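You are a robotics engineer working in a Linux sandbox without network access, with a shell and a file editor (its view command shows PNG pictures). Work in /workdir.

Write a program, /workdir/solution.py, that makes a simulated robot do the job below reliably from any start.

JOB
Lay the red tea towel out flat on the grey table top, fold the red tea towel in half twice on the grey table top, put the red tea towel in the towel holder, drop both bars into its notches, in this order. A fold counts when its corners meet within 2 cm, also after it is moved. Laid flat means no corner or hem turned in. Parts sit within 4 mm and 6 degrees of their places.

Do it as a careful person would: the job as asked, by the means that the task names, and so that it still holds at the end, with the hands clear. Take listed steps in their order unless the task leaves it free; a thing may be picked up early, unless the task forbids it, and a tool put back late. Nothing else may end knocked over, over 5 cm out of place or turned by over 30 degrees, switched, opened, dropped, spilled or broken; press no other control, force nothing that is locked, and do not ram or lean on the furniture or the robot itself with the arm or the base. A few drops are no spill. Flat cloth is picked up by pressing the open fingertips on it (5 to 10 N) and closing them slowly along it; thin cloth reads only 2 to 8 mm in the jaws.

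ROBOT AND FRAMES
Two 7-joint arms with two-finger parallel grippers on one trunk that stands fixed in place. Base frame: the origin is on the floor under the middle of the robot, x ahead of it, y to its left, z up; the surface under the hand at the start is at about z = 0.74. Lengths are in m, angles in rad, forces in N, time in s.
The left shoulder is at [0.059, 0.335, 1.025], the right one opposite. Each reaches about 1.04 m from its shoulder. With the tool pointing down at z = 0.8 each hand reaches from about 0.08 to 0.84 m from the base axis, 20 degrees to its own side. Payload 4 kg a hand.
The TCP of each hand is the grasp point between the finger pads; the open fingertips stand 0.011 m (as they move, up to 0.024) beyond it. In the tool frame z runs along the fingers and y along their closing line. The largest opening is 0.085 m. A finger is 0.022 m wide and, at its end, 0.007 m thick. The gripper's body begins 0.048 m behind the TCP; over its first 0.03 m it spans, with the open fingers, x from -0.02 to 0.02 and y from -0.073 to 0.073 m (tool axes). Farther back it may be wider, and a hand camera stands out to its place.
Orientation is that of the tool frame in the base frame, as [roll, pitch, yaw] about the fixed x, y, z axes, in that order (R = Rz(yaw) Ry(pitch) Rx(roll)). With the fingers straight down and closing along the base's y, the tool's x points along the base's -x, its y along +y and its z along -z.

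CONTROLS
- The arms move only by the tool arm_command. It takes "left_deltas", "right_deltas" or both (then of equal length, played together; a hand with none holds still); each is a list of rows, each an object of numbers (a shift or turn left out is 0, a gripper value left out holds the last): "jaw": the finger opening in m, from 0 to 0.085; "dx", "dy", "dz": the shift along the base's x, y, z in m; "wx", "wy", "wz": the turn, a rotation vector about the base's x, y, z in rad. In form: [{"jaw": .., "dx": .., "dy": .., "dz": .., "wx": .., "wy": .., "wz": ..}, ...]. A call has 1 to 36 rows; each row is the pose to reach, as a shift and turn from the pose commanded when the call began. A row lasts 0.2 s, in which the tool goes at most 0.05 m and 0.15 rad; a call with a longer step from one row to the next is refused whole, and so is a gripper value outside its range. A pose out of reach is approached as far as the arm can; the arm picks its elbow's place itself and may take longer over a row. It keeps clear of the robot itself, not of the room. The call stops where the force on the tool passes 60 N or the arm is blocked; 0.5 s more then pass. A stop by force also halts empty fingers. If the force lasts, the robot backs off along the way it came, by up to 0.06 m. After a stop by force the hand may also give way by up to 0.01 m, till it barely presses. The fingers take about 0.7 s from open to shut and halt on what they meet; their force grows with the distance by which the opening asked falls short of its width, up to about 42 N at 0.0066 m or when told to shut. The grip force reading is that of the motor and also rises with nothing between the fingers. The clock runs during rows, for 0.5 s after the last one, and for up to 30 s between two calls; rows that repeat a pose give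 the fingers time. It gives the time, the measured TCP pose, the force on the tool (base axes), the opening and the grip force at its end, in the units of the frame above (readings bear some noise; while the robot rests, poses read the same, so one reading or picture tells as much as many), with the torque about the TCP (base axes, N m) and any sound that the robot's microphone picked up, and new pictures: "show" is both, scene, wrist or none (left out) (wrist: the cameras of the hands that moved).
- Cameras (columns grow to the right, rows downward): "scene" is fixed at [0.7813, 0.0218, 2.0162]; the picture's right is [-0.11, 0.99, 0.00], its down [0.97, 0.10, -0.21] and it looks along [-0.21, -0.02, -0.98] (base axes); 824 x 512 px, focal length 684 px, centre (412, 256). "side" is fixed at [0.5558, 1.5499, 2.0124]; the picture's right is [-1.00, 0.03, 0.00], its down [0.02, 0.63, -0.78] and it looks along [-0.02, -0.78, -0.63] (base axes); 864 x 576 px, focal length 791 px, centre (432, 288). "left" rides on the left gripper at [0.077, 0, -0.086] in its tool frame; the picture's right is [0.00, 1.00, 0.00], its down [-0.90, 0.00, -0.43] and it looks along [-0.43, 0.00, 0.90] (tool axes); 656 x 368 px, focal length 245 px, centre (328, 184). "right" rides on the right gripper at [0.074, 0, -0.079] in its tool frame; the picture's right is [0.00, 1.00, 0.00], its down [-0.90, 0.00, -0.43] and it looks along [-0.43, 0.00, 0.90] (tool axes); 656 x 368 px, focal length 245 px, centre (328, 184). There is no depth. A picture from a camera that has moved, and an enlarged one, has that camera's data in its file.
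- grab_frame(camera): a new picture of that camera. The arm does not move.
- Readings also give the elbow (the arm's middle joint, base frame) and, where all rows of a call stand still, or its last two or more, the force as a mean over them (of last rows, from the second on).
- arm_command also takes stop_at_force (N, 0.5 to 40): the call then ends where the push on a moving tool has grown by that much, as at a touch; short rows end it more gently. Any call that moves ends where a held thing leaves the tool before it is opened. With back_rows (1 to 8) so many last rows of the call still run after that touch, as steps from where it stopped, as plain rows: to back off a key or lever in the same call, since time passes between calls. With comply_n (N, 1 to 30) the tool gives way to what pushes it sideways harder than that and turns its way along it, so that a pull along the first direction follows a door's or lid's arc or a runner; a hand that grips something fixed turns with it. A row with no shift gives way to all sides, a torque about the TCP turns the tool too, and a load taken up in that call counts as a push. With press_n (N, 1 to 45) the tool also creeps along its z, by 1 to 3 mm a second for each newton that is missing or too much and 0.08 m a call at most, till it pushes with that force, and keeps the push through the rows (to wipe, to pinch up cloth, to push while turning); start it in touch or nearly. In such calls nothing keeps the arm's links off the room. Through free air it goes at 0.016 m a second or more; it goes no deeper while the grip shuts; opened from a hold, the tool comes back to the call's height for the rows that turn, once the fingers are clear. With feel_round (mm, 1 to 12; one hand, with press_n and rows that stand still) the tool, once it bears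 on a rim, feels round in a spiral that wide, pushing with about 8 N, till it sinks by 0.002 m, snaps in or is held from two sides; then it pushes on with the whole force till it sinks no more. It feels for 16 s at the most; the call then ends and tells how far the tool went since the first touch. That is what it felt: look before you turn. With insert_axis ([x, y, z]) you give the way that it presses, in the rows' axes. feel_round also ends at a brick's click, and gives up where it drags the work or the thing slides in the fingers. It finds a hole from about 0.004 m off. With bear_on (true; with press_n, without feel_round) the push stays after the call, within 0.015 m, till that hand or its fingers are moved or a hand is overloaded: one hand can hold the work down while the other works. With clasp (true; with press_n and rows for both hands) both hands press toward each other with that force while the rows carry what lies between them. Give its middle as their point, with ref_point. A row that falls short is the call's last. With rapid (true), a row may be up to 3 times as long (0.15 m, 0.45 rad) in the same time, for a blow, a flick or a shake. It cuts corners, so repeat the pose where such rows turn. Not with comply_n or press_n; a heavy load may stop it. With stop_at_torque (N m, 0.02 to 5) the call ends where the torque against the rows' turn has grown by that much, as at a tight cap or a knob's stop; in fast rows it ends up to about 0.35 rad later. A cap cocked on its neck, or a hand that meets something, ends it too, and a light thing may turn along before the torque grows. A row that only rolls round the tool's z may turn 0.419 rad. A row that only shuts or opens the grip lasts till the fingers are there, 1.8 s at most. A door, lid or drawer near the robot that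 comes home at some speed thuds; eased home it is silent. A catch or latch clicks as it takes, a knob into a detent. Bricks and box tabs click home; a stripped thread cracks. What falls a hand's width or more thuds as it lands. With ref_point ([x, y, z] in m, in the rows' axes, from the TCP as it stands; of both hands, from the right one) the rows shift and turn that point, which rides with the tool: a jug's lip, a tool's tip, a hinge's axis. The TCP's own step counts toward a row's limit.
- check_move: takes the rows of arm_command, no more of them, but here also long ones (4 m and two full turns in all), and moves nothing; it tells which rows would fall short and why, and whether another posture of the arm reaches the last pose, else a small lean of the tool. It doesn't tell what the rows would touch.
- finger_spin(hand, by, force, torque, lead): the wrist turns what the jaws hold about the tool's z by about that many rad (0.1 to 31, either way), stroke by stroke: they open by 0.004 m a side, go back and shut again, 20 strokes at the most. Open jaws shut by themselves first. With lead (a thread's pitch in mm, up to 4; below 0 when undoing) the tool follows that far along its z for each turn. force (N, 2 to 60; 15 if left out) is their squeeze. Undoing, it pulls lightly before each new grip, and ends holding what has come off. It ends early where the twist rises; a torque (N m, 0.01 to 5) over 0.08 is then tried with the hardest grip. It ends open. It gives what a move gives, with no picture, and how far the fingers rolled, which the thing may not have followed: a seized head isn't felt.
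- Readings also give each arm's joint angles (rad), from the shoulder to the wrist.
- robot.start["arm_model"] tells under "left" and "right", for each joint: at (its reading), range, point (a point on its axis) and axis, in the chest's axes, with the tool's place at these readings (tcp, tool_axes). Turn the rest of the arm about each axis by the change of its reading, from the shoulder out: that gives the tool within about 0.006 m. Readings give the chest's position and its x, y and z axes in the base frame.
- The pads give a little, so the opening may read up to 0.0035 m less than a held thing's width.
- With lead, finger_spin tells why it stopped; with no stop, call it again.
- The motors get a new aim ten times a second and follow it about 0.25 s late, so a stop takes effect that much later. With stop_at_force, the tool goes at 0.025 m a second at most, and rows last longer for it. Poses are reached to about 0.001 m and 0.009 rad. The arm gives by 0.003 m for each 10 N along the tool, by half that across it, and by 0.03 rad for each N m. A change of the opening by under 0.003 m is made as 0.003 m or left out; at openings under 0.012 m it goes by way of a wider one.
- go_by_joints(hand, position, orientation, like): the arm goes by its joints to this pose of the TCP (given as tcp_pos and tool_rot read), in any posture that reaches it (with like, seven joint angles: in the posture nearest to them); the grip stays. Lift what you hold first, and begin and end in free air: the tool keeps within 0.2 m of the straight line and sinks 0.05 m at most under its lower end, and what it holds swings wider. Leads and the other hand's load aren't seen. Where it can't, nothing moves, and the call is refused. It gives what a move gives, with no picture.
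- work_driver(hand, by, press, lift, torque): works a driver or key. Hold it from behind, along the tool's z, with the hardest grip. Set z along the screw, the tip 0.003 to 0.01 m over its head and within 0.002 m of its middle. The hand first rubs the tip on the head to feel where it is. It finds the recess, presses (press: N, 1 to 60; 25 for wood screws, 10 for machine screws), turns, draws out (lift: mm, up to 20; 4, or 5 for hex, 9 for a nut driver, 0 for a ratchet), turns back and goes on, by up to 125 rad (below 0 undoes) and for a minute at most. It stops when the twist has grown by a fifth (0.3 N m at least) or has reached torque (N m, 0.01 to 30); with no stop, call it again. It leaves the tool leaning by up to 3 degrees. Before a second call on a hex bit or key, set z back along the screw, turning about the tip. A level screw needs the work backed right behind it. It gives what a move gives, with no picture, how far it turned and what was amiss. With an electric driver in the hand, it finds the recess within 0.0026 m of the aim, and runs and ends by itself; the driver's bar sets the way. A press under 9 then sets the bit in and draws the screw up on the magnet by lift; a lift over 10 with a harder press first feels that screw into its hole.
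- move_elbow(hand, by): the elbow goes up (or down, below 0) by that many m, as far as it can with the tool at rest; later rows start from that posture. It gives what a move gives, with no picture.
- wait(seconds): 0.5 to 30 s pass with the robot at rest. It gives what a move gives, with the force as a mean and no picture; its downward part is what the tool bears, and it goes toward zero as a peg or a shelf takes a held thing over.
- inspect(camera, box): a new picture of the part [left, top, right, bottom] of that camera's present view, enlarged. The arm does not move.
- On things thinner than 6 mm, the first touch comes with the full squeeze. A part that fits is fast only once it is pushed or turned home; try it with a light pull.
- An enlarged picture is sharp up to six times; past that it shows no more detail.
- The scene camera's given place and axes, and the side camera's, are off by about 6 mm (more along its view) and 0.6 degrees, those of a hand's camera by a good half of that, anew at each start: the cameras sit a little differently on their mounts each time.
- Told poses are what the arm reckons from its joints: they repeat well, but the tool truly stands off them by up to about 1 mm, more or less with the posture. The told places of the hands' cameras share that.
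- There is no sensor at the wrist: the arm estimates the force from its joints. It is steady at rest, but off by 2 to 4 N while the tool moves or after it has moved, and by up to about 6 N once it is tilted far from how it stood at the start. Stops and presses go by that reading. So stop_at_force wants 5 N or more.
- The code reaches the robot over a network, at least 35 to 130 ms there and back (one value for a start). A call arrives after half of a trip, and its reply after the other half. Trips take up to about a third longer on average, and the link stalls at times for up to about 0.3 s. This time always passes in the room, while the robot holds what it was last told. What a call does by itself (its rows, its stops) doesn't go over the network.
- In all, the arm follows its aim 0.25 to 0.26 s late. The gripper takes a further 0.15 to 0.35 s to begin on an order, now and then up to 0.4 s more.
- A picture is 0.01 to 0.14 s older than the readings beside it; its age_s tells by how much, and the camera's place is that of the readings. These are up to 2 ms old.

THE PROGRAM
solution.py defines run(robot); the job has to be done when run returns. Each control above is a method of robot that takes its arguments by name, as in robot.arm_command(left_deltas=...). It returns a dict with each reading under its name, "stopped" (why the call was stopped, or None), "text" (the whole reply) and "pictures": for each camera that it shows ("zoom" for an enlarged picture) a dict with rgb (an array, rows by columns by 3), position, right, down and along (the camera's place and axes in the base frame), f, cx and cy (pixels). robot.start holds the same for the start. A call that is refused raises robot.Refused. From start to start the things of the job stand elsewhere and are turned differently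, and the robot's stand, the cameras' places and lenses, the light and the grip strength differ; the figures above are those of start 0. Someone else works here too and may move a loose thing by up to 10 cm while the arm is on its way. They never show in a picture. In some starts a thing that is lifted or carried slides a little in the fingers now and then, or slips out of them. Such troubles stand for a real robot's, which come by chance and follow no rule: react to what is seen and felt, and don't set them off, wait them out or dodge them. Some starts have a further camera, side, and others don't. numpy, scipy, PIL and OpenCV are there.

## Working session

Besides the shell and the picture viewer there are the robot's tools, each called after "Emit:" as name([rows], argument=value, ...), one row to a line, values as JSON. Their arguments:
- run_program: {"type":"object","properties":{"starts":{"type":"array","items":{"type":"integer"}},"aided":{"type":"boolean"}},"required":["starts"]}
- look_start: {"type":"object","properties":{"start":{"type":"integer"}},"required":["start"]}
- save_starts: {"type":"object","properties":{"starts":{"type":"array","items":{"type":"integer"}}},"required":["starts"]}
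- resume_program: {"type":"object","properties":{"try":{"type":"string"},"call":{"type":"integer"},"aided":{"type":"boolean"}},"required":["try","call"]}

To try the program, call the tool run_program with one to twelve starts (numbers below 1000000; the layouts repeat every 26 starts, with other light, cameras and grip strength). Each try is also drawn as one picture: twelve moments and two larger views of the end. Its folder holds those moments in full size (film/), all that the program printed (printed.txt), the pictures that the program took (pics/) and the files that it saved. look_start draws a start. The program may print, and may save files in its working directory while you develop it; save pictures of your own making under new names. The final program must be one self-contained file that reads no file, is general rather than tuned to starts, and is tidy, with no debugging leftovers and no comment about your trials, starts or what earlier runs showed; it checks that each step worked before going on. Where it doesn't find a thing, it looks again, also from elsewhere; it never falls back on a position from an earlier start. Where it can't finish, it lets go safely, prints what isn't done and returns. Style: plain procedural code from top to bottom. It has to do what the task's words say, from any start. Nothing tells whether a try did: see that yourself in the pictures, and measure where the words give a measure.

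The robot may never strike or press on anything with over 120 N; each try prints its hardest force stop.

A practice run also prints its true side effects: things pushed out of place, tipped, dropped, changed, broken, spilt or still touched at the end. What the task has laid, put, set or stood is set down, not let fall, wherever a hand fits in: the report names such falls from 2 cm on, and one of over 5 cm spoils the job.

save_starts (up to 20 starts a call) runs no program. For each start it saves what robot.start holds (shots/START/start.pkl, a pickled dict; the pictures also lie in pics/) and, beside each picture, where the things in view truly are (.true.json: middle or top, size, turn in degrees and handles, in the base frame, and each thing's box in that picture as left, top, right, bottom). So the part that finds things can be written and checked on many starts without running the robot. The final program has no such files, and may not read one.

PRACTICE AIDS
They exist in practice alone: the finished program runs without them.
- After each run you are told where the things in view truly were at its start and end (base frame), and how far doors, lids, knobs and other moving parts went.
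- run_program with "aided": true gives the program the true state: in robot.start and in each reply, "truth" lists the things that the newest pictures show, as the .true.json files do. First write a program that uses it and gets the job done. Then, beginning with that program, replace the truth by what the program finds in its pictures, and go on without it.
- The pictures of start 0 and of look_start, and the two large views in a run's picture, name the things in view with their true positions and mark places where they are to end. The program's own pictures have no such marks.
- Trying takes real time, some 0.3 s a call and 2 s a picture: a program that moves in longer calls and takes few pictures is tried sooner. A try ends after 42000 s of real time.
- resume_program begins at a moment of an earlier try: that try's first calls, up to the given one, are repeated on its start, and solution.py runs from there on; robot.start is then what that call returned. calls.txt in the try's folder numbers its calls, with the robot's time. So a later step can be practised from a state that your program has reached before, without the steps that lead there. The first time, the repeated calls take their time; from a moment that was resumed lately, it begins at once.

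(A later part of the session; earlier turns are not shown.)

```bash
cd /workdir; cat core.py
```

```text
import itertools
import math

import cv2
import numpy as np
from scipy import ndimage, optimize
from scipy.spatial.transform import Rotation

HANDS = ("left", "right")
OTHER = {"left": "right", "right": "left"}
SIDE = {"left": 1.0, "right": -1.0}
SHOULDER = {"left": np.array([0.06, 0.333, 1.025]), "right": np.array([0.06, -0.333, 1.025])}
UPPER_ARM, FOREARM, ARM_RADIUS, WRIST_TO_TIP, TCP_TO_TIP = 0.4208, 0.3143, 0.048, 0.3335, 0.024
HAND_BALLS = np.array([[0, -0.02, -0.02, 0.02], [0, 0.02, -0.02, 0.02], [0, -0.045, -0.075, 0.027], [0, 0.045, -0.075, 0.027],
                       [0, 0, -0.12, 0.04], [0, 0, -0.17, 0.042], [0, 0, -0.22, 0.045], [0, 0, -0.275, 0.046], [0.076, 0, -0.12, 0.023],
                       [0.047, -0.025, -0.18, 0.026], [0.047, 0.025, -0.18, 0.026], [-0.046, 0, -0.128, 0.027]])
CAMERA = np.array([0.076, 0.0, -0.107])
DOWN = np.diag([-1.0, 1.0, -1.0])
UP = np.array([0.0, 0.0, 1.0])
TOP, TABLE = 0.74, (0.69, 0.998)
LONG, SHORT, FIRM, TWO_LAYERS = 0.50, 0.345, 0.0016, 0.00215
HOLDER, RIM, PRONG, NOTCH_AT, NOTCH_FLOOR = np.array([0.252, 0.332]), 0.029, 0.06, 0.07, 0.046
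BAR, SHAFT, CAP, CARRY = 0.28, 0.014, 0.022, 0.09
END_INSET, GLIDE, BLUNT, PATIENCE = 0.018, 0.0038, 0.012, 800.0
SWING = ((0.07, 0.06, 0.14, 0.4, 0.0), (0.15, 0.11, 0.2, 0.9, 0.0), (0.23, 0.13, 0.22, 1.57, 0.0), (0.3, 0.13, 0.22, 2.5, 0.15), (0.35, 0.13, 0.215, 3.1, 0.4))
LANDING = ((0.054, (0.08, 0.1), 0.6), (0.016, (0.037, 0.05), 0.7), (-0.006, (0.011, 0.018), 0.7))
EVERYWHERE = (np.array([0.15, -1.1]), np.array([1.15, 0.7]))
S = {"mount": {hand: np.zeros(6) for hand in HANDS}, "calibrated": False, "wall": -2.0}


class Trouble(Exception):
    """The job cannot go on."""


class Retry(Exception):
    """A step went wrong and has to begin again with a new look."""


# ---------------------------------------------------------------- geometry

def norm(v):
    return float(np.linalg.norm(v))


def unit(v):
    v = np.asarray(v, float)
    return v / (norm(v) + 1e-12)


def along(angle):
    return np.array([np.cos(angle), np.sin(angle)])


def heading(v):
    return math.atan2(v[1], v[0])


def across(v):
    return np.array([-v[1], v[0]])


def wrap(angle, period=2 * math.pi):
    return (angle + period / 2) % period - period / 2


def at(xy, height):
    """The point that lies so high over the table top."""
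    return np.array([xy[0], xy[1], TOP + height])


def turn(vector):
    return cv2.Rodrigues(np.asarray(vector, float))[0]


def turn_vector(matrix):
    return Rotation.from_matrix(matrix).as_rotvec()


def tool_axes(yaw, lean):
    """Fingers down, turned by yaw (0: camera toward the robot), then leant so that they point along lean."""
    return turn([lean[1], -lean[0], 0.0]) @ turn([0.0, 0.0, yaw]) @ DOWN


def yaw_and_lean(axes, about):
    """The yaw, wound as near to about as can be, and the lean of a tool with these axes."""
    lean = unit(axes[:2, 2]) * math.acos(np.clip(-axes[2, 2], -1, 1))
    yaw = heading(tool_axes(0.0, lean).T @ axes[:, 1] * [-1, 1, 1]) - math.pi / 2
    return {"yaw": about + wrap(yaw - about), "lean": lean}


# ---------------------------------------------------------------- reach

def posture(hand, tip, axes):
    """Shoulder-to-wrist distance and wrist bend, with the elbow up."""
    z = axes[:, 2]
    wrist = tip - WRIST_TO_TIP * z - SHOULDER[hand]
    span = norm(wrist)
    rise = math.acos(np.clip((UPPER_ARM ** 2 + span ** 2 - FOREARM ** 2) / (2 * UPPER_ARM * span), -1, 1))
    out = wrist / span
    elbow = UPPER_ARM * (math.cos(rise) * out + math.sin(rise) * unit(UP - out[2] * out))
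    return span, math.acos(np.clip(unit(wrist - elbow) @ z, -1, 1))


def reach_lean(hand, tip, lean=(0.0, 0.0), way=None, most=1.6):
    """The lean nearest to the wished one, changed along way, with which the arm reaches tip; None if none does."""
    outward = unit((tip - SHOULDER[hand])[:2])
    way = outward if way is None else way * np.sign(way @ outward + 1e-9)
    lean = np.asarray(lean, float)
    sign = -1.0 if posture(hand, tip, tool_axes(0.0, lean))[0] < 0.275 else 1.0
    for extra in np.arange(0.0, most, 0.02):
        span, bend = posture(hand, tip, tool_axes(0.0, lean + sign * extra * way))
        if 0.275 <= span <= 0.712 and bend <= 1.9:
            return lean + sign * extra * way
    return None


def yaw_room(hand, tip, yaw):
    """How far the last joint stays from its ends."""
    return math.pi - abs(yaw - heading(tip - SHOULDER[hand]) - math.pi)


def pick_yaw(hand, tip, closing, near=None, then=()):
    """A yaw that shuts the fingers along closing and leaves room for the later (tip, turn) pairs."""
    near = S[hand]["yaw"] if near is None else near
    first = wrap(heading(closing) - math.pi / 2, math.pi)

    def cost(yaw):
        room = min([yaw_room(hand, tip, yaw)] + [yaw_room(hand, p, yaw + by) for p, by in then])
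        return abs(yaw - near) + 40 * max(0.0, 0.3 - room)

    return min((first + k * math.pi for k in range(-1, 4)), key=cost)


# ---------------------------------------------------------------- the arms' postures

def joints_of(hand):
    return np.array(S["now"][hand + "_joint angles"], float)


def arm_at(hand, joints):
    """The places of the arm's joints and of its TCP, the tool's axes, and how the tool follows each joint."""
    model, rotation, shift = S["arms"][hand], np.eye(3), np.array(S["now"]["chest position"], float)
    points, axes = [], []
    for point, axis, angle in zip(model["point"], model["axis"], joints - model["at"]):
        points.append(rotation @ point + shift)
        axes.append(rotation @ axis)
        rotation = turn(axes[-1] * angle) @ rotation
        shift = points[-1] - rotation @ point
    points, axes = np.array(points + [rotation @ model["tcp"] + shift]), np.array(axes)
    return points, rotation @ np.transpose(model["tool_axes"]), np.hstack([np.cross(axes, points[-1] - points[:-1]), axes]).T


def follow(hand, joints, state):
    """The joint angles that the arm takes for a hand state: it turns its joints as little as it can."""
    aim = tool_axes(state["yaw"], state["lean"])
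    for _ in range(2):
        points, axes, slopes = arm_at(hand, joints)
        error = np.r_[state["tip"] - TCP_TO_TIP * aim[:, 2] - points[-1], turn_vector(aim @ axes.T)]
        joints = joints + slopes.T @ np.linalg.solve(slopes @ slopes.T + 1e-4 * np.eye(6), error)
    return joints


def forecast(hand, joints, path):
    return np.array([joints := follow(hand, joints, state) for state in path])


def wall_gap(hand, course):
    """How near the elbow comes to the wall along the table's right edge."""
    return min(arm_at(hand, joints)[0][3, 1] for joints in course) - ARM_RADIUS - S["wall"]


def strain(hand, course):
    """How far the arm comes too near the wall or its joints' ends, or is left with its elbow aside; 0 if all is easy."""
    low, high = np.transpose(S["arms"][hand]["range"])
    ends = max(0.0, 0.07 - np.min([course - low, high - course]))
    return 40 * max(0.0, 0.045 - wall_gap(hand, course)) + 10 * ends + max(0.0, abs(course[-1, 2]) - 0.6)


def set_elbow(hand, path):
    """Swings the elbow, with the hand where it is, to the place from which the path is easiest; in small steps if it holds something."""
    choices = {0: joints_of(hand)}
    for sense in (1, -1):
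        joints, swing = choices[0], sense * np.eye(7)[2]
        for step in range(1, 22):
            idle = np.linalg.svd(arm_at(hand, joints)[2])[2][-1]
            swing = idle * np.sign(idle @ swing)
            choices[sense * step] = joints = follow(hand, joints + 0.1 * swing, S[hand])

    def cost(step):
        course = forecast(hand, choices[step], [S[hand]] + path[::-2][::-1])
        aside = np.abs(course[:, 2])
        return strain(hand, course) + 0.2 * (aside.mean() + aside[-1]) + 0.005 * abs(step)

    best, now = min(range(-21, 22, 3), key=cost), S["now"]
    for step in range(best, 0, -np.sign(best) * (3 if holds(hand) else 12) or 1)[::-1]:
        try:
            note(S["robot"].go_by_joints(hand=hand, position=now[hand + "_tcp_pos"], orientation=now[hand + "_tool_rot"], like=choices[step].tolist()))
        except S["robot"].Refused as why:
            log("   elbow refused", str(why)[:150])
            return
        log("   elbow", hand, choices[0][2], choices[step][2], joints_of(hand)[2], round(S["now"]["time_s"] - now["time_s"], 1), S["now"]["stopped"])


def clearance(joints):
    """The least gap between the two hands and arms."""
    balls = []
    for hand in HANDS:
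        points, axes, _ = arm_at(hand, joints[hand])
        arm = np.vstack([np.linspace(points[5], points[3], 7), np.linspace(points[3], points[1], 8)])
        balls.append((np.vstack([points[-1] + (HAND_BALLS[:, :3] + TCP_TO_TIP * UP) @ axes.T, arm]), np.r_[HAND_BALLS[:, 3], [ARM_RADIUS] * len(arm)]))
    (p, r), (q, s) = balls
    return float(np.min(np.linalg.norm(p[:, None] - q, axis=2) - r[:, None] - s))


def prepare(paths):
    """Sets the elbows of hands in free air for their paths, and makes sure that the arms meet neither the wall nor each other."""
    count = len(next(iter(paths.values())))
    courses = {hand: np.tile(joints_of(hand), (count + 1, 1)) for hand in HANDS}
    for hand, path in paths.items():
        courses[hand] = forecast(hand, joints_of(hand), [S[hand]] + path)
        if S[hand]["tip"][2] > TOP + 0.075 and strain(hand, courses[hand][1:]) > (0.4 if holds(hand) else 0.0):
            if P.get("v"): log("   strain", hand, courses[hand][1:].min(0), courses[hand][1:].max(0), wall_gap(hand, courses[hand]))
            set_elbow(hand, path)
            courses[hand] = forecast(hand, joints_of(hand), [S[hand]] + path)
        watch(hand, courses[hand])
        if wall_gap(hand, courses[hand]) < min(0.008, wall_gap(hand, courses[hand][:1]) - 0.003):
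            raise Retry("an elbow would meet the wall")
    gaps = [clearance({hand: courses[hand][i] for hand in HANDS}) for i in range(count + 1)]
    if min(gaps) < 0.03: log("   tight", min(gaps), int(np.argmin(gaps)), count)
    if min(gaps) < min(0.005, gaps[0] - 0.003):
        raise Retry("the arms would meet")


# ---------------------------------------------------------------- moving

def note(reply, zoomed=None):
    """Keeps the newest readings, and corrects the hand cameras' pictures by what is known of their mounts."""
    if "left_tcp_pos" in reply:
        S["now"] = reply
    pics = reply.get("pictures") or {}
    for name, hand in (("left", "left"), ("right", "right"), ("zoom", zoomed)):
        if name in pics and hand in HANDS:
            pics[name] = {**remounted(pics[name], S["mount"][hand]), "jaw": width(hand)}
    if "truth" in reply:
        S["truth"] = reply["truth"]
    return reply


def time_left():
    return S["now"]["time_s"] < PATIENCE


def tool_pose(hand):
    now = S["now"]
    return np.array(now[hand + "_tcp_pos"], float), Rotation.from_euler("xyz", now[hand + "_tool_rot"]).as_matrix()


def tip_of(hand):
    tcp, axes = tool_pose(hand)
    return tcp + TCP_TO_TIP * axes[:, 2]


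def width(hand):
    return S["now"][hand + "_width"]


def holds(hand):
    return S[hand]["jaw"] == 0.0 and width(hand) > 0.0007


def read_hand(hand):
    """Takes the hand's place, yaw and lean from the readings; the yaw's winding comes from the last joint."""
    about = heading(tip_of(hand) - SHOULDER[hand]) + math.pi - SIDE[hand] * joints_of(hand)[6]
    if hand in S and abs(about - S[hand]["yaw"]) > 2.8: log("   winding", hand, about, S[hand]["yaw"])
    S[hand] = {"tip": tip_of(hand), **yaw_and_lean(tool_pose(hand)[1], about), "jaw": S.get(hand, {}).get("jaw")}


def play(paths, **options):
    """Plays lists of hand states, one for each row, in as many calls as it takes."""
    count = len(next(iter(paths.values())))
    prepare(paths)
    size = math.ceil(count / math.ceil(count / 36))
    for first in range(0, count, size):
        rows = {}
        for hand, path in paths.items():
            tcp, axes = tool_pose(hand)
            rows[hand + "_deltas"] = []
            for state in path[first:first + size]:
                aim = tool_axes(state["yaw"], state["lean"])
                step = np.r_[state["tip"] - TCP_TO_TIP * aim[:, 2] - tcp, turn_vector(aim @ axes.T)]
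                row = dict(zip(("dx", "dy", "dz", "wx", "wy", "wz"), map(float, step)))
                if state["jaw"] is not None:
                    row["jaw"] = float(state["jaw"])
                rows[hand + "_deltas"].append(row)
        last = first + size >= count
        try:
            reply = note(S["robot"].arm_command(**rows, **{k: v for k, v in options.items() if last or k != "show"}))
        except S["robot"].Refused as why:
            raise Retry(str(why)) from why
        missed = 0.0
        trace(rows, options)
        for hand, path in paths.items():
            S[hand] = dict(path[min(first + size, count) - 1])
            miss = norm(tip_of(hand) - S[hand]["tip"])
            if miss > 0.008 or reply["stopped"]:
                log("   off", hand, round(miss, 4), (reply["stopped"] or "")[:60], [x[:400] for x in reply["text"].split("\n") if "short" in x])
            missed = max(missed, miss)
            read_hand(hand)
        if reply["stopped"] and "stop_at_force" in options and "left the tool" not in reply["stopped"]:
            break
        if reply["stopped"] or missed > 0.05:
            raise Retry(reply["stopped"] or "a hand fell short of its goal")
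    return reply


def go_home():
    """Takes each arm, by its joints, to the posture in which it began."""
    start, done = S["robot"].start, []
    for hand in HANDS * 2:
        try:
            if hand not in done:
                note(S["robot"].go_by_joints(hand=hand, position=start[hand + "_tcp_pos"], orientation=start[hand + "_tool_rot"], like=start[hand + "_joint angles"]))
                done.append(hand)
        except S["robot"].Refused as why:
            log("   home refused", str(why)[:150])
            continue
        read_hand(hand)


def between(hand, a, b, part):
    state = {k: a[k] + (b[k] - a[k]) * part for k in ("tip", "yaw", "lean")}
    lean = reach_lean(hand, state["tip"], state["lean"])
    state["lean"] = state["lean"] if lean is None else lean
    state["jaw"] = b["jaw"]
    return state


def row_load(a, b, speed):
    """The step from one hand state to the next, as a part of what one row may hold."""
    ra, rb = tool_axes(a["yaw"], a["lean"]), tool_axes(b["yaw"], b["lean"])
    shift = norm(b["tip"] - a["tip"] - TCP_TO_TIP * (rb[:, 2] - ra[:, 2]))
    return max(shift / (0.2 * speed), norm(turn_vector(rb @ ra.T)) / 0.14)


def move(goals, speed=0.23, hold=0, **options):
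    """Moves the hands together through their lists of goals (tip, yaw, lean, jaw; what is left out stays)."""
    goals = {h: g if isinstance(g, list) else [g] for h, g in goals.items()}
    ends = {h: dict(S[h]) for h in goals}
    paths = {h: [dict(S[h])] for h in goals}
    for leg in range(max(len(g) for g in goals.values())):
        starts = ends
        ends = {h: {**starts[h], **(g[leg] if leg < len(g) else {})} for h, g in goals.items()}
        for end in ends.values():
            end["tip"], end["lean"] = np.asarray(end["tip"], float), np.asarray(end["lean"], float)
        parts = np.linspace(0.0, 1.0, 13)
        fine = {h: [paths[h][-1]] + [between(h, starts[h], ends[h], p) for p in parts[1:]] for h in goals}
        loads = np.max([[row_load(a, b, speed) for a, b in zip(f, f[1:])] for f in fine.values()], axis=0)
        total = np.r_[0.0, np.cumsum(loads + 1e-6)]
        for place in np.interp(np.linspace(0.0, total[-1], math.ceil(total[-1]) + 1)[1:], total, range(13)):
            i = min(int(place), 11)
            for h, f in fine.items():
                state = {k: f[i][k] + (f[i + 1][k] - f[i][k]) * (place - i) for k in ("tip", "yaw", "lean")}
                paths[h].append({**state, "jaw": ends[h]["jaw"]})
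    return play({h: p[1:] + [p[-1]] * hold for h, p in paths.items()}, **options)


# ---------------------------------------------------------------- seeing

def project(pic, points):
    d = np.asarray(points, float) - pic["position"]
    depth = np.maximum(d @ pic["along"], 1e-6)
    return np.stack([pic["cx"] + pic["f"] * (d @ pic["right"]) / depth, pic["cy"] + pic["f"] * (d @ pic["down"]) / depth], -1)


def remounted(pic, fix):
    """The picture with its camera shifted and turned a little, both in the camera's own axes."""
    axes = np.array([pic["right"], pic["down"], pic["along"]], float)
    return {**pic, "position": pic["position"] + fix[:3] @ axes, **dict(zip(("right", "down", "along"), turn(fix[3:]) @ axes))}


def grab(camera):
    return note(S["robot"].grab_frame(camera=camera))["pictures"][camera]


def enlarged(hand, pic, points):
    """A new, enlarged picture of the part of pic that holds the points."""
    px, size = project(pic, points), pic["rgb"].shape[1::-1]
    box = np.r_[np.clip(px.min(0), 0, np.subtract(size, 60)), np.clip(px.max(0), 60, size)]
    return note(S["robot"].inspect(camera=hand, box=[int(v) for v in box]), hand)["pictures"]["zoom"]


def over(hand, xy, yaw, height, ahead=0.17):
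    """The goal at which the hand's camera is so high over the table and sees xy a little ahead, leaning round it for reach."""
    outward = unit(xy - SHOULDER[hand][:2])
    for angle in sorted(np.arange(-0.5, 0.9, 0.02), key=abs):
        axes = tool_axes(yaw, angle * outward)
        ray = axes @ [-ahead, 0.0, 1.0]
        tip = at(xy, 0.0) + ray * height / ray[2] - axes @ CAMERA
        span, bend = posture(hand, tip, axes)
        if 0.28 <= span <= 0.708 and bend <= 1.88:
            return {"tip": tip, "yaw": yaw, "lean": angle * outward}
    raise Retry("a place to be looked at is out of reach")


def look(goals):
    """Moves the hands to their goals and gives their cameras' pictures."""
    reply = move(goals, hold=1, show="wrist")
    return {h: reply["pictures"][h] if h in reply["pictures"] else grab(h) for h in goals}


def disc(radius):
    return cv2.getStructuringElement(cv2.MORPH_ELLIPSE, (2 * radius + 1, 2 * radius + 1))


def sample(pic, points):
    """The picture's colours at a grid of points, and which of them it shows clear of the hand's own fingers."""
    px = (project(pic, points) - 0.5).astype(np.float32)
    rows, cols = pic["rgb"].shape[:2]
    shown = (px[..., 0] > 0) & (px[..., 0] < cols - 1) & (px[..., 1] > 0) & (px[..., 1] < rows - 1)
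    if "jaw" in pic:
        u, v = np.abs(px[..., 0] - pic["cx"]) / pic["f"], (px[..., 1] - pic["cy"]) / pic["f"]
        gap = 4.0 * pic["jaw"]
        shown &= (v < 0.11) | (u > 0.12 + gap + 1.25 * (v - 0.11)) | ((u < gap - 0.05) & (v < 0.55))
    return cv2.remap(np.asarray(pic["rgb"], np.float32), px[..., 0], px[..., 1], cv2.INTER_LINEAR), shown


def from_above(pic, low, high, height, cell):
    """The picture redrawn on a level plane (rows along x, columns along y), and where it has something to show."""
    x, y = np.meshgrid(np.arange(low[0], high[0], cell), np.arange(low[1], high[1], cell), indexing="ij")
    return sample(pic, np.stack([x, y, np.full_like(x, TOP + height)], -1))


def tints(rgb, shown):
    """Redness, yellowness and brightness as logarithms, each against the grey of the table."""
    r, g, b = np.moveaxis(np.log(rgb + 6.0), -1, 0)
    red, yellow, light = r - g, g - b, g
    grey = shown & (red < 0.24) & (yellow < 0.3) & (light > np.percentile(light[shown], 90) - 0.7)
    if grey.sum() < 50:
        grey = shown
    return [c - np.median(c[grey]) for c in (red, yellow, light)]


def cloth_view(pics, low, high, height=0.002, cell=0.001):
    """The towel seen from above in one or more pictures: its mask, its outline, and where nothing is known."""
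    best = None
    for pic in pics:
        rgb, shown = from_above(pic, low, high, height, cell)
        if shown.sum() < 500:
            continue
        red, yellow, light = tints(cv2.GaussianBlur(rgb, (0, 0), 0.8), shown)
        dark = ((light < -0.8) & (red < 0.25)).astype(np.uint8)
        dark = cv2.dilate(cv2.morphologyEx(dark, cv2.MORPH_OPEN, disc(9)), disc(5))
        x, y = np.ogrid[low[0]:high[0]:cell, low[1]:high[1]:cell]
        range_ = np.sqrt((x - pic["position"][0]) ** 2 + (y - pic["position"][1]) ** 2 + (pic["position"][2] - TOP) ** 2)
        layer = np.dstack([np.where(shown & (dark == 0), 1.0 / range_, 0.0), red, yellow, light, rgb])
        best = layer if best is None else np.where(layer[..., :1] > best[..., :1], layer, best)
    if best is None:
        return None
    known, red, yellow, light = best[..., 0] > 0, best[..., 1], best[..., 2], best[..., 3]
    strong = (known & (red > 0.5) & (yellow < 0.3 * red)).astype(np.uint8)
    strong = cv2.morphologyEx(strong, cv2.MORPH_OPEN, disc(2))
    pale = known & (red > 0.085) & (yellow < 0.6 * red + 0.06) & (cv2.dilate(strong, disc(13)) > 0)
    mask = cv2.morphologyEx(((strong > 0) | pale).astype(np.uint8), cv2.MORPH_OPEN, disc(1))
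    mask = cv2.morphologyEx(np.pad(mask, 14), cv2.MORPH_CLOSE, disc(13))[14:-14, 14:-14].copy()
    contours = cv2.findContours(mask, cv2.RETR_EXTERNAL, cv2.CHAIN_APPROX_NONE)[0]
    contour = max(contours, key=cv2.contourArea, default=None)
    if contour is None or cv2.contourArea(contour) * cell ** 2 < 0.0006:
        return None
    mask = cv2.drawContours(np.zeros_like(mask), [contour], -1, 1, -1)
    cells = contour[:, 0, ::-1]
    edge = cv2.erode(np.pad(known, 1).astype(np.uint8), disc(5))[1:-1, 1:-1][cells[:, 0], cells[:, 1]] > 0
    ring = ndimage.gaussian_filter1d(cells * cell + low, 1.5, axis=0, mode="wrap")
    run = np.r_[0.0, np.cumsum(np.linalg.norm(np.diff(ring, axis=0), axis=1))]
    even = np.arange(0.0, run[-1], 0.001)
    outline = np.stack([np.interp(even, run, ring[:, k]) for k in (0, 1)], -1)
    free = np.interp(even, run, edge.astype(float)) > 0.99
    if np.sum(outline[:, 0] * np.roll(outline[:, 1], -1) - outline[:, 1] * np.roll(outline[:, 0], -1)) < 0:
        outline, free = outline[::-1], free[::-1]
    return {"mask": mask, "known": known, "outline": outline, "free": free, "low": np.array(low), "cell": cell, "rgb": best[..., 4:],
            "red": red, "area": mask.sum() * cell ** 2, "middle": np.array(ndimage.center_of_mass(mask)) * cell + low}


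def fit_line(points):
    """A point, the direction from the first point to the last, and the scatter about the line."""
    middle = points.mean(0)
    way = np.linalg.svd(points - middle, full_matrices=False)[2][0]
    way = way * np.sign(way @ (points[-1] - points[0]) + 1e-12)
    return middle, way, float(np.std((points - middle) @ across(way)))


def crossing(p, u, q, v):
    return p + u * ((q - p) @ across(v)) / (u @ across(v) + 1e-12)


def read_off(view, layer, points):
    return ndimage.map_coordinates(view[layer], np.moveaxis((points - view["low"]) / view["cell"], -1, 0), order=1)


def off_outline(view, point):
    return float(np.min(np.linalg.norm(view["outline"] - point, axis=1)))


def straight_run(view, index, step):
    """How many outline points on from index, in the sense of step, stay on one straight line."""
    line = view["outline"]
    points = line[(index + step * np.arange(8, min(640, len(line) // 2))) % len(line)]
    run = 0
    for n in range(12, len(points), 4):
        chord = unit(points[n] - points[0])
        if np.abs((points[:n] - points[0]) @ across(chord)).max() > 0.003 + 0.000018 * n:
            break
        run = n
    return run + 8


def weave_match(view, xy, way, radius=0.033):
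    """How the checks round xy run: the size of the number tells how plainly, its real part how well along and across way."""
    i, j = np.round((xy - view["low"]) / view["cell"]).astype(int)
    r = int(radius / view["cell"])
    box = np.s_[max(i - r, 0):max(i + r, 2), max(j - r, 0):max(j + r, 2)]
    inside = cv2.erode(view["mask"] & view["known"], disc(3))[box]
    if inside.sum() < 200:
        return 0j
    dx, dy = np.gradient(cv2.GaussianBlur(view["red"][box], (0, 0), 1.5))
    weight = (dx ** 2 + dy ** 2) * inside
    return np.sum(weight * np.exp(4j * (np.arctan2(dy, dx) - heading(way)))) / (weight.sum() + 1e-9)


def tip_at(view, index):
    """The place of the outline at index as a tip: its point, its inward way, and whether it looks like a flat corner of the towel."""
    line = view["outline"]
    (p, u, su), (q, v, sv) = (fit_line(line[(index + s * np.arange(8, np.clip(straight_run(view, index, s) - 10, 50, 80))) % len(line)]) for s in (1, -1))
    angle = math.acos(np.clip(u @ v, -1, 1))
    point = crossing(p, u, q, v) if 0.9 < angle < 2.3 else line[index]
    blunt = off_outline(view, point)
    point = point if blunt < 0.012 else line[index]
    inward = unit(unit(p - line[index]) + unit(q - line[index]) + 0.3 * across(line[(index + 1) % len(line)] - line[index - 1]) / 0.002 * (angle > 2.3))
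    weave = weave_match(view, point + 0.05 * inward, along(heading(inward) + math.pi / 4))
    around = point + 0.08 * along(np.linspace(0.0, 2 * math.pi, 72, endpoint=False)).T
    return {"point": point, "inward": inward, "edges": (u, v), "angle": angle, "blunt": blunt, "weave": weave.real, "plain": abs(weave),
            "bulk": 4 * np.mean(read_off(view, "mask", around)),
            "clean": abs(angle - math.pi / 2) < 0.27 and blunt < 0.01 and max(su, sv) < 0.0017 and weave.real > 0.42}


def find_tips(view):
    """The pointed places of the outline that are seen whole."""
    line = view["outline"]
    ahead, behind = np.roll(line, -22, 0) - line, line - np.roll(line, 22, 0)
    bend = np.arctan2(behind[:, 0] * ahead[:, 1] - behind[:, 1] * ahead[:, 0], np.sum(ahead * behind, 1))
    peaks = (bend > 0.7) & (bend == ndimage.maximum_filter1d(bend, 41, mode="wrap"))
    return [tip_at(view, i) for i in np.flatnonzero(peaks & ndimage.minimum_filter1d(view["free"], 41, mode="wrap"))]


def corner_toward(view, way):
    """The corner that lies farthest along way, where its two hems would meet if it were not turned in; None if it is not square."""
    line = view["outline"]
    index = np.argmax(line @ way - 9 * ~view["free"])
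    hems = []
    for sense in (1, -1):
        fits = {k: fit_line(line[(index + sense * np.arange(k, k + 60)) % len(line)]) for k in range(8, 56, 6)}
        hems.append(fits[min(fits, key=lambda k: fits[k][2] + 1.5e-5 * k)])
    (p, u, su), (q, v, sv) = hems
    point, inward, angle = crossing(p, u, q, v), unit(u + v), math.acos(np.clip(u @ v, -1, 1))
    blunt, weave = off_outline(view, point), weave_match(view, point + 0.06 * inward, along(heading(inward) + math.pi / 4)).real
    if 1.2 < angle < 2.0 and max(su, sv) < 0.003 and blunt < 0.035 and weave > 0.3:
        return {"point": point, "inward": inward, "edges": (u, v), "angle": angle, "blunt": blunt, "weave": weave, "clean": blunt < BLUNT}
    return None
```

```bash
cd /workdir; cat find.py dev.py devbars.py; cat tools/build.py
```

```text
# ---------------------------------------------------------------- finding the table, the holder and the bars

def ramp(values, zero, one):
    return np.clip((values - zero) / (one - zero), 0.0, 1.0)


def looks_like(rgb, shown):
    """How much each place looks like the table, the holder's pale wood and a bar's dark wood, from 0 to 1."""
    red, yellow, light = tints(rgb, shown)
    return {"table": ramp(np.hypot(red, yellow), 0.13, 0.07) * ramp(np.abs(light), 0.7, 0.45),
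            "holder": ramp(yellow, 0.08, 0.42) * ramp(red, 0.8, 0.6),
            "bar": ramp(red, 0.07, 0.19) * ramp(red, 0.95, 0.75) * ramp(light, -0.05, -0.3) * ramp(yellow - 0.5 * red, 0.25, 0.15) * ramp(yellow - 0.3 * red, -0.03, 0.03)}


def table_edge(pics, low, high, axis, sign):
    """Where between low and high the grey top begins (sign 1) or ends (sign -1) along x (axis 0) or y (axis 1); None if not seen."""
    cell, steps, seen = 0.002, 0.0, 0.0
    for pic in pics:
        rgb, shown = from_above(pic, low, high, 0.0, cell)
        if shown.sum() > 500:
            rgb = cv2.blur(rgb, (7, 1) if axis == 0 else (1, 7))
            grey, plain = looks_like(rgb, shown)["table"] > 0.3, tints(rgb, shown)[0] < 0.4
            tone, grey, plain, shown = (np.moveaxis(a, axis, 0)[::-sign] for a in (np.log(rgb + 6.0), grey, plain, shown))
            shown = ndimage.binary_erosion(shown[:-4] & shown[4:], np.ones((1, 9)))
            change = np.minimum(np.linalg.norm(tone[4:] - tone[:-4], axis=2), 0.15)
            steps, seen = steps + (change * (shown & grey[:-4] & plain[4:])).sum(1), seen + shown.sum(1)
    rows = np.arange(low[axis], high[axis], cell)[::-sign][2:-2]
    step = steps / np.maximum(seen, 100) * np.ones(len(rows))
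    sharp = np.flatnonzero(step > max(0.05, 0.7 * step.max()))
    return float(np.mean(rows[sharp[sharp < sharp[0] + 5]])) if len(sharp) else None


def best_match(pic, kind, low, high, height, shape, ring, angles):
    """Candidates (score, x, y, angle), the best first, for a filled rectangle of that kind with a clear ring round it."""
    cell = 0.004
    if "table" in S:
        low, high = np.maximum(low, [S["table"]["near"] - 0.03, S["wall"] - 0.01]), np.minimum(high, [S["table"]["far"] + 0.01, S["table"]["left"] + 0.02])
    rgb, shown = from_above(pic, low, high, height, cell)
    likeness = looks_like(cv2.GaussianBlur(rgb, (0, 0), 0.5), shown)[kind].astype(np.float32)
    field = np.where(shown, likeness - 0.5, 0.0).astype(np.float32)
    reach = np.arange(-(k := int(norm(shape) / 2 / cell) + 8), k + 1) * cell
    x, y = np.meshgrid(reach, reach, indexing="ij")
    scores = []
    for angle in angles:
        out = np.maximum(np.abs(x * math.cos(angle) + y * math.sin(angle)) - shape[0] / 2, np.abs(y * math.cos(angle) - x * math.sin(angle)) - shape[1] / 2)
        inside, outside = (out < 0) & (out > -0.012), (out > 0.004) & (out < 0.004 + ring)
        scores.append(cv2.filter2D(field, -1, (inside / inside.sum() - outside / outside.sum()).astype(np.float32), borderType=cv2.BORDER_CONSTANT))
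    score, turned = np.max(scores, 0), np.argmax(scores, 0)
    peaks = np.argwhere((score == ndimage.maximum_filter(score, 7)) & (score > 0.3))
    return sorted(((score[i, j], low[0] + i * cell, low[1] + j * cell, angles[turned[i, j]]) for i, j in peaks), reverse=True)


def placed(pose, points):
    """Points given in a thing's own axes, in the base frame."""
    return pose[:2] + np.outer(points[:, 0], along(pose[2])) + np.outer(points[:, 1], across(along(pose[2])))


def edge_points(pose, model, heights):
    """Where the model's points lie, at these heights over its foot: their places and their z."""
    return placed(pose, model[:, :2] * [math.cos(pose[4]), 1.0]), TOP + heights + pose[3] + math.sin(pose[4]) * model[:, 0]


def find_edges(pic, kind, pose, model, reach):
    """Seeks the thing's edge within reach of each point of its model; gives the eye, the points' heights, the rays and which were found."""
    eye, steps = np.array(pic["position"]), np.arange(-reach - 0.003, reach + 0.0031, 0.00025)
    normals = placed(np.r_[0.0, 0.0, pose[2]], model[:, 4:])
    heights = np.where(np.sum((eye[:2] - placed(pose, model)) * normals, 1) < 0, model[:, 2], model[:, 3])
    points, z = edge_points(pose, model, heights)
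    xy = points[:, None] + steps[:, None] * normals[:, None]
    colours, free = sample(pic, np.dstack([xy, np.broadcast_to(z[:, None], xy.shape[:2])]))
    rgb, shown = from_above(pic, pose[:2] - 0.3, pose[:2] + 0.3, 0.0, 0.004)
    like = looks_like(np.vstack([colours.reshape(-1, 3), rgb[shown]]), np.r_[np.zeros(free.size, bool), np.ones(shown.sum(), bool)])
    like = like[kind][:free.size].reshape(free.shape)
    slope = np.abs(ndimage.gaussian_filter1d(colours[..., 0] - colours[..., 2], 3, axis=1, order=1, mode="nearest"))
    edge = (slope / (np.median(slope.max(1)) + 1e-6))[:, 12:-12] * ramp(like[:, :-24] - like[:, 24:], 0.1, 0.4)
    edge *= free[:, :-24] & free[:, 24:]
    return eye, heights, (points + steps[12:-12][edge.argmax(1)][:, None] * normals - eye[:2]) / (eye[2] - z)[:, None], edge.max(1) > 0.35


def fit_edges(pics, kind, pose, model):
    """Refines a pose (x, y, angle, height of the foot, slope) by edge points (u, v, top, bottom, outward u, outward v); None if they don't fit.

    From a single picture the thing is taken to lie level."""
    model = np.array(model, float)

    def misfit(p, sights):
        normals, errors = placed(np.r_[0.0, 0.0, p[2]], model[:, 4:]), [[p[4] * (len(pics) == 1)]]
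        for eye, heights, rays, good in sights:
            xy, z = edge_points(p, model, heights)
            errors.append(np.sum((eye[:2] + rays * (eye[2] - z)[:, None] - xy) * normals, 1)[good])
        return np.concatenate(errors)

    for reach in (0.021,) * len(pics) + (0.006, 0.003):
        sights = [find_edges(pic, kind, pose, model, reach) for pic in pics]
        good = np.mean([sight[3] for sight in sights], 0)
        if min(np.count_nonzero(good * (model[:, 4:] @ side > 0.5)) for side in ((1, 0), (-1, 0), (0, 1), (0, -1))) < 3:
            return None
        fit = optimize.least_squares(misfit, pose, loss="soft_l1" if reach > 0.01 else "cauchy", f_scale=0.0006, args=(sights,))
        pose = fit.x
    S["fit"] = (kind, round(float(good.mean()), 2), round(float(np.median(np.abs(fit.fun))), 5))
    return pose if np.median(np.abs(fit.fun)) < 0.0012 and good.mean() > 0.35 else None


def rough_holder(pic, low, high):
    """The holder's pose (x, y, angle of its short sides, 0, 0), or None."""
    found = best_match(pic, "holder", low, high, RIM, HOLDER, 0.016, np.radians(np.arange(-45, 46, 3)))
    return np.r_[found[0][1:], 0.0, 0.0] if found else None


def exact_holder(pic, pose):
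    clear = [v for v in np.linspace(-0.156, 0.156, 53) if abs(abs(v) - NOTCH_AT - 0.003) > 0.032]
    model = [(s * HOLDER[0] / 2, v, RIM, 0.0, s, 0) for s in (-1, 1) for v in clear]
    model += [(u, s * HOLDER[1] / 2, RIM, 0.0, 0, s) for s in (-1, 1) for u in np.linspace(-0.11, 0.11, 25)]
    return fit_edges([pic], "holder", pose, model)


def rough_bars(pic, low, high):
    """The poses (x, y, angle, height of the foot, 0) of the bars that the picture shows, the plainest first."""
    found, bars, eye = [], [], np.array(pic["position"])
    for foot in (0.0, 0.02, NOTCH_FLOOR - 0.004, 0.055):
        matches = best_match(pic, "bar", low, high, foot + CAP / 2, (BAR, SHAFT), 0.008, np.radians(np.arange(-88, 91, 2)))
        found += [(*match, foot, 0.0) for match in matches]

    def differ(a, b):
        sight = [(p[:2] - eye[:2]) * (eye[2] - TOP) / (eye[2] - TOP - p[3]) for p in (a, b)]
        return abs((sight[0] - sight[1]) @ across(along(b[2]))) > 0.02 or abs(wrap(a[2] - b[2], math.pi)) > 0.4

    for score, *pose in sorted(found, reverse=True):
        if score > 0.42 and all(differ(np.array(pose), bar) for bar in bars):
            bars.append(np.array(pose))
    return bars[:2]


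def exact_bar(pics, pose):
    model = [(u, s * SHAFT / 2, (CAP + SHAFT) / 2, (CAP - SHAFT) / 2, 0, s) for s in (-1, 1) for u in np.linspace(-0.105, 0.105, 12)]
    model += [(s * (BAR / 2 - 0.001), v, CAP - 0.001, 0.001, s, 0) for s in (-1, 1) for v in np.linspace(-0.007, 0.007, 10)]
    return fit_edges(pics, "bar", pose, model)
import time, pickle, os, re
T0=time.time()
START=int(re.search(r'start(\d+)',os.getcwd()).group(1)) if 'start' in os.getcwd() else -1
def log(*a):
    with open('log.txt','a') as f: print(*[np.round(x,3).tolist() if isinstance(x,np.ndarray) else round(x,4) if isinstance(x,float) else x for x in a],file=f)
def begin(robot):
    S['robot']=robot; note(robot.start); S['arms']=robot.start['arm_model']
    for h in HANDS: read_hand(h)
    S['cams']=dict(robot.start.get('pictures') or {}); log(P)
def cam(name):
    if name not in S['cams']:
        S['cams'][name]=note(S['robot'].grab_frame(camera=name))['pictures'][name]
    return S['cams'][name]
def thing(name,key=None):
    return [t for t in S['truth'] if t['name']==name and (key is None or key in t)]
def tc(): return np.array(thing('red tea towel')[0]['own_corners'])
def st(tag):
    n=S['now']; t=thing('red tea towel') if 'truth' in S else None
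    log(f"[{tag}] t={n['time_s']} real={time.time()-T0:.0f}", *(f"{h[0]}:{np.round(tip_of(h),3).tolist()} y{math.degrees(S[h]['yaw']):.0f} w={n[h+'_width']} F={n[h+'_contact_force']}" for h in HANDS))
    if t and tag[0]!='_': log('      ',t[0]['own_corners'],t[0]['lies_open'],t[0]['top_z'], {k:v for k,v in t[0].items() if k not in ('name','centre','corners','top_z','own_corners','lies_open','box')} or '')
NS=[0]
def keep(tag,rgb):
    NS[0]+=1; cv2.imwrite(f'v{NS[0]:02d}_{tag}.jpg',np.clip(rgb,0,255).astype(np.uint8)[...,::-1],[cv2.IMWRITE_JPEG_QUALITY,90])
def zoom(name,c,r,tag=None):
    if name=='side' and 'side' not in S['cams']: name='scene'
    pic=cam(name); u=project(pic,c); k=pic['f']*r/((np.array(c)-pic['position'])@pic['along']); h,w=pic['rgb'].shape[:2]
    b=[max(0,u[0]-k*w/h),max(0,u[1]-k),min(w,u[0]+k*w/h),min(h,u[1]+k)]
    try: p=note(S['robot'].inspect(camera=name,box=[int(x) for x in b]))['pictures']['zoom']
    except Exception as e: log('zoom failed',e); return None
    if tag: keep(tag,p['rgb'])
    return p
def snap(name,tag=None):
    p=note(S['robot'].grab_frame(camera=name))['pictures'][name]
    if tag: keep(tag,p['rgb'])
    return p
def draw(view,tips=(),marks=()):
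    im=np.ascontiguousarray(np.clip(view['rgb'],0,255).astype(np.uint8)); im[~view['known']]//=3
    P=lambda p:tuple(int(round(x)) for x in ((np.asarray(p)[:2]-view['low'])/view['cell'])[::-1])
    for p,f in zip(view['outline'][::2],view['free'][::2]): cv2.circle(im,P(p),0,(0,255,0) if f else (255,0,255))
    for t in tips:
        for e in t['edges']: cv2.line(im,P(t['point']),P(t['point']+0.03*e),(0,0,255),1)
        cv2.putText(im,f"{math.degrees(t['angle']):.0f} b{t['blunt']*1000:.0f} w{t['weave']:.1f}",(min(P(t['point'])[0],im.shape[1]-140),P(t['point'])[1]),0,0.45,(0,255,255) if t['clean'] else (255,255,0),1)
    for m in marks: cv2.circle(im,P(m),4,(0,255,255),1)
    return im
def show(tag,view,tips=(),marks=(),pics=None):
    if view is None: log('no view',tag); return
    if 'truth' in S and thing('red tea towel'): marks=list(marks)+list(tc())
    keep(tag,draw(view,tips,marks))
    if pics: pickle.dump((pics,S.get('truth')),open(f'v{NS[0]:02d}_{tag}.pkl','wb'))
def jaws(h,tag):
    if not P.get('jaws'): return
    p=note(S['robot'].inspect(camera=h,box=[228,150,428,262]))['pictures']['zoom']; keep(tag+h[0],p['rgb'])
P=dict(jaws=0,cap=520)
class Cap(BaseException): pass
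def jw(h,tag): keep(tag,note(S['robot'].inspect(camera=h,box=[218,126,438,250]))['pictures']['zoom']['rgb'])
def set_table(tb):
    near=tb[0]-0.345; S['wall']=tb[1]-0.499
    S['table']=dict(right=tb[1]-0.134,near=near,far=tb[0]+0.345,left=tb[1]+0.499,middle=tb[1]+0.183,front=max(near+0.035,0.37))
def gaps():
    if 'truth' not in S or not thing('red tea towel'): return ''
    c=tc(); return np.round([norm(c[i]-c[j]) for i,j in ((0,1),(3,2),(0,3),(1,2),(0,2),(1,3))],3)
def truth_of(name):
    return [(t['centre'],t['yaw'],t.get('tilt')) for t in thing(name,'centre')] if 'truth' in S else ''
def dump(tag,pic):
    pickle.dump((pic,S.get('truth')),open(f'v{NS[0]:02d}_{tag}.pkl','wb'))
def restore(robot,folder,jaws=None):
    import ast
    S['robot']=robot; note(robot.start); S['cams']={}; S['arms']=robot.start.get('arm_model') or pickle.load(open('/workdir/shots/13/start.pkl','rb'))['arm_model']
    for h in HANDS:
        read_hand(h); S[h]['jaw']=0.0 if width(h)<0.012 else None
    lines=open(f'/workdir/runs/{folder}/log.txt').read().split('\n')
    z=[l for l in lines if l.startswith('zone')][0]
    S['table']=ast.literal_eval(z[5:z.index('}')+1]); S['holder']=np.array(ast.literal_eval(z[z.index('}')+2:z.index(']')+1]))
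    S['wall']=S['table']['left']-TABLE[1]
    m=[np.array(ast.literal_eval(l[6:l.index(']')+1])) for l in lines if l.startswith('mount')]
    if m: S['mount']=dict(zip(HANDS,m)); S['calibrated']=True
    with open('log.txt','a') as f:
        print(z,file=f)
        for l in lines:
            if l.startswith('mount'): print(l,file=f)
TR=[]
def trace(rows,options):
    if S['now']['time_s']>P['cap']: raise Cap()
    n=S['now']; TR.append((rows,{k:v for k,v in options.items()},{k:v for k,v in n.items() if k.endswith(('angles','elbow','tcp_pos','tool_rot')) or k=='time_s'}))
    pickle.dump(TR,open('joints.pkl','wb'))
def watch(hand,course):
    low,high=np.transpose(S['arms'][hand]['range']); room=np.minimum(course-low,high-course).min(0); w=wall_gap(hand,course)
    if room.min()<0.05 or w<0.03: log('   watch',hand,'joint',int(room.argmin())+1,float(room.min()),'wall',float(w))
def on_plane(pic, pixels, z):
    px = np.asarray(pixels, float)
    ray = pic["along"] + ((px[..., :1] - pic["cx"]) * pic["right"] + (px[..., 1:] - pic["cy"]) * pic["down"]) / pic["f"]
    return pic["position"] + ray * (z - pic["position"][2]) / ray[..., 2:]
def sides(box,length,breadth,what):
    try: c=corners_of(box); w=box['way']
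    except Retry: return
    log('SIDES',what,np.array([length,breadth]),'len l/r',np.array([(c[2]-c[0])@w,(c[3]-c[1])@w])-length,'br behind/ahead',np.array([(c[0]-c[1])@across(w),(c[2]-c[3])@across(w)])-breadth,gaps(),tc() if 'truth' in S and thing('red tea towel') else '')
BATCH=[1,2,3,5,8,11,13,18,4,6,15,17]
V=BATCH.index(START) if START in BATCH else 0
def kin():
    if P.get('fake') or 'truth' not in S or not thing('red tea towel'): return
    c=tc(); k=c[np.argsort(-c[:,2])[:2]] if S['left']['tip'][2]>0.8 else c[np.argsort(np.linalg.norm(c-S['left']['tip'],axis=1))[:4]]
    log('   in tool',((k-tip_of('left'))@tool_pose('left')[1]*1000).round().astype(int).tolist())
def sidelook(tag):
    c=tc().mean(0)
    for yaw,d,h,tilt in ((math.pi,0.07,0.035,1.1),):
        pic=look({'left':[{'tip':at(c[:2]+[0,0.12],0.12),'jaw':0.085},{'tip':at(c[:2]+[-0.03,d],h+0.04),'yaw':yaw,'lean':(0,-tilt)}]})['left']
        z=enlarged('left',pic,c+np.array([[-.03,.02,-.02],[.08,-.06,.03],[-.03,-.06,.03],[.08,.02,-.02]])); keep(tag,z['rgb']); dump(tag,z)
def saved_view(folder):
    import glob
    pics,_=pickle.load(open(sorted(glob.glob(f'/workdir/runs/{folder}/v*_measure.pkl'))[-1],'rb')); return zone_view(pics,0.004)
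def snaps(tag,hands=('left',)):
    if P.get('fake') or not P.get('jaws'): return
    for h in hands:
        p=snap(h,tag+h[0]); dump(tag+h[0],p)
def kpair():
    c=tc(); return c[np.argsort(np.linalg.norm(c-S['right']['tip'],axis=1))[:2]]
def krel(tag,guess):
    if P.get('fake') or 'truth' not in S or not thing('red tea towel'): return
    k=kpair(); log(tag,'K-guess',k[0]-guess,k[1]-guess,'lean',S['right']['lean'])
_run=run
def run(robot):
    try: _run(robot)
    except Cap: log('TROUBLE time cap'); st('end'); log('gaps',gaps())
MOUNTS={0: [[-0.0013, -0.0006, -0.0011, 0.001, -0.0036, 0.0005], [0.0005, 0.0008, -0.015, -0.0033, 0.0023, 0.005]], 13: [[0.0011, 0.0011, 0.0004, 0.0015, 0.0036, 0.0033], [-0.0006, -0.0017, 0.0009, -0.0058, -0.0005, -0.0019]], 18: [[0.0014, -0.0028, 0.0037, -0.0016, 0.0014, 0.0017], [0.0, 0.0001, -0.0039, -0.0036, -0.0039, -0.0028]], 3: [[0.0016, 0.0004, 0.0066, -0.0014, -0.0018, -0.0011], [0.0003, -0.0004, 0.0005, 0.0017, 0.0007, -0.0021]], 4: [[0.0008, -0.0012, 0.0059, 0.0039, -0.0002, -0.0023], [-0.0008, -0.0046, -0.0047, -0.0065, -0.002, 0.0029]], 9: [[-0.0025, 0.0025, -0.0023, -0.0029, 0.0019, 0.0009], [-0.0009, -0.0008, 0.0069, -0.0024, 0.0035, -0.0026]], 11: [[0.0001, 0.0019, 0.0072, -0.0029, 0.0052, 0.0015], [0.0022, 0.0061, -0.0009, -0.0063, 0.0043, 0.0001]], 7: [[-0.0006, -0.0033, 0.0089, 0.0017, 0.0053, 0.0024], [0.0006, -0.0021, -0.002, 0.0032, 0.0015, 0.0048]], 15: [[-0.001, -0.0027, 0.0052, 0.0, -0.0005, 0.0031], [-0.0004, -0.0029, 0.0041, -0.008, 0.0052, -0.005]], 10: [[0.0014, -0.0049, 0.0054, 0.0001, 0.0007, 0.0033], [0.0008, 0.0003, 0.0012, -0.0002, 0.0022, 0.0055]], 6: [[0.0035, -0.002, -0.0016, -0.0046, -0.0039, -0.0024], [0.0017, 0.0033, -0.0007, -0.0009, -0.0016, 0.007]], 1: [[0.0013, 0.0001, -0.0037, 0.0036, -0.001, 0.0021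], [0.002, 0.0023, 0.0004, -0.0036, 0.007, -0.0049]], 12: [[0.0003, 0.0011, 0.0044, 0.0013, -0.0007, 0.0039], [0.0005, -0.0034, -0.005, -0.0046, 0.0042, 0.0034]], 14: [[-0.0013, -0.0047, 0.0021, -0.006, 0.0049, -0.0017], [-0.0002, 0.0013, 0.0004, 0.0065, 0.0024, 0.0028]], 16: [[0.0002, 0.0, 0.0001, 0.0067, -0.0028, 0.0023], [-0.0022, 0.0033, 0.0027, -0.0012, 0.0012, 0.003]], 19: [[-0.0004, 0.0018, 0.0048, 0.0051, -0.0015, 0.0003], [-0.0026, -0.0001, 0.0107, -0.0049, 0.0021, -0.0008]], 2: [[0.0005, -0.0006, -0.0059, -0.0058, 0.0007, 0.004], [-0.0033, 0.0013, -0.0037, 0.0029, 0.004, 0.0009]], 5: [[0.0011, -0.001, -0.0053, 0.0015, 0.003, 0.0049], [0.0006, 0.0041, -0.0085, -0.0038, 0.0061, -0.0084]], 8: [[0.0022, 0.0016, -0.002, 0.0035, -0.0006, 0.0033], [-0.0002, -0.0027, 0.0008, -0.0062, -0.0028, -0.0064]], 17: [[0.0004, 0.0016, -0.0012, -0.0059, -0.0001, 0.0004], [-0.0017, 0.0015, 0.0015, 0.0001, 0.0007, 0.0026]]}
SLIPS={5:[],13:[],9:[],11:[],7:[(0,0.45)],14:[(0,0.6)],0:[(0,0.75)],1:[(0,0.9)],4:[(1,0.4)],6:[(1,0.65)],17:[(1,0.85)],18:[(0,1.0),(2,0.55)]}
_move=move; CNT=[0]
def move(goals,speed=0.23,hold=0,**o):
    g=goals.get('right')
    if speed==0.12 and isinstance(g,list) and len(g)==3 and holds('right'):
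        f=dict(SLIPS.get(START,[])).get(CNT[0]); CNT[0]+=1
        if f:
            mid={k:np.array(g[0][k])+(np.array(g[1][k])-np.array(g[0][k]))*f for k in g[0]}
            _move({'right':[g[0],mid,{'jaw':0.03},{},{},{},{}]},speed=0.12); log('FORCED',f); raise Retry('forced')
    return _move(goals,speed,hold,**o)
def stow_towel():
    S['mount']=dict(zip(HANDS,map(np.array,MOUNTS[START]))); move({'left':park('left',S['table']['middle'])})
P['cap']=200
import sys
src=''.join(open(f'/workdir/{f}.py').read().rstrip('\n')+'\n\n\n' for f in ('core','find','cloth','fold','bars','main','dev',*sys.argv[1:]))
open('/workdir/solution.py','w').write(src.rstrip('\n')+'\n')
```

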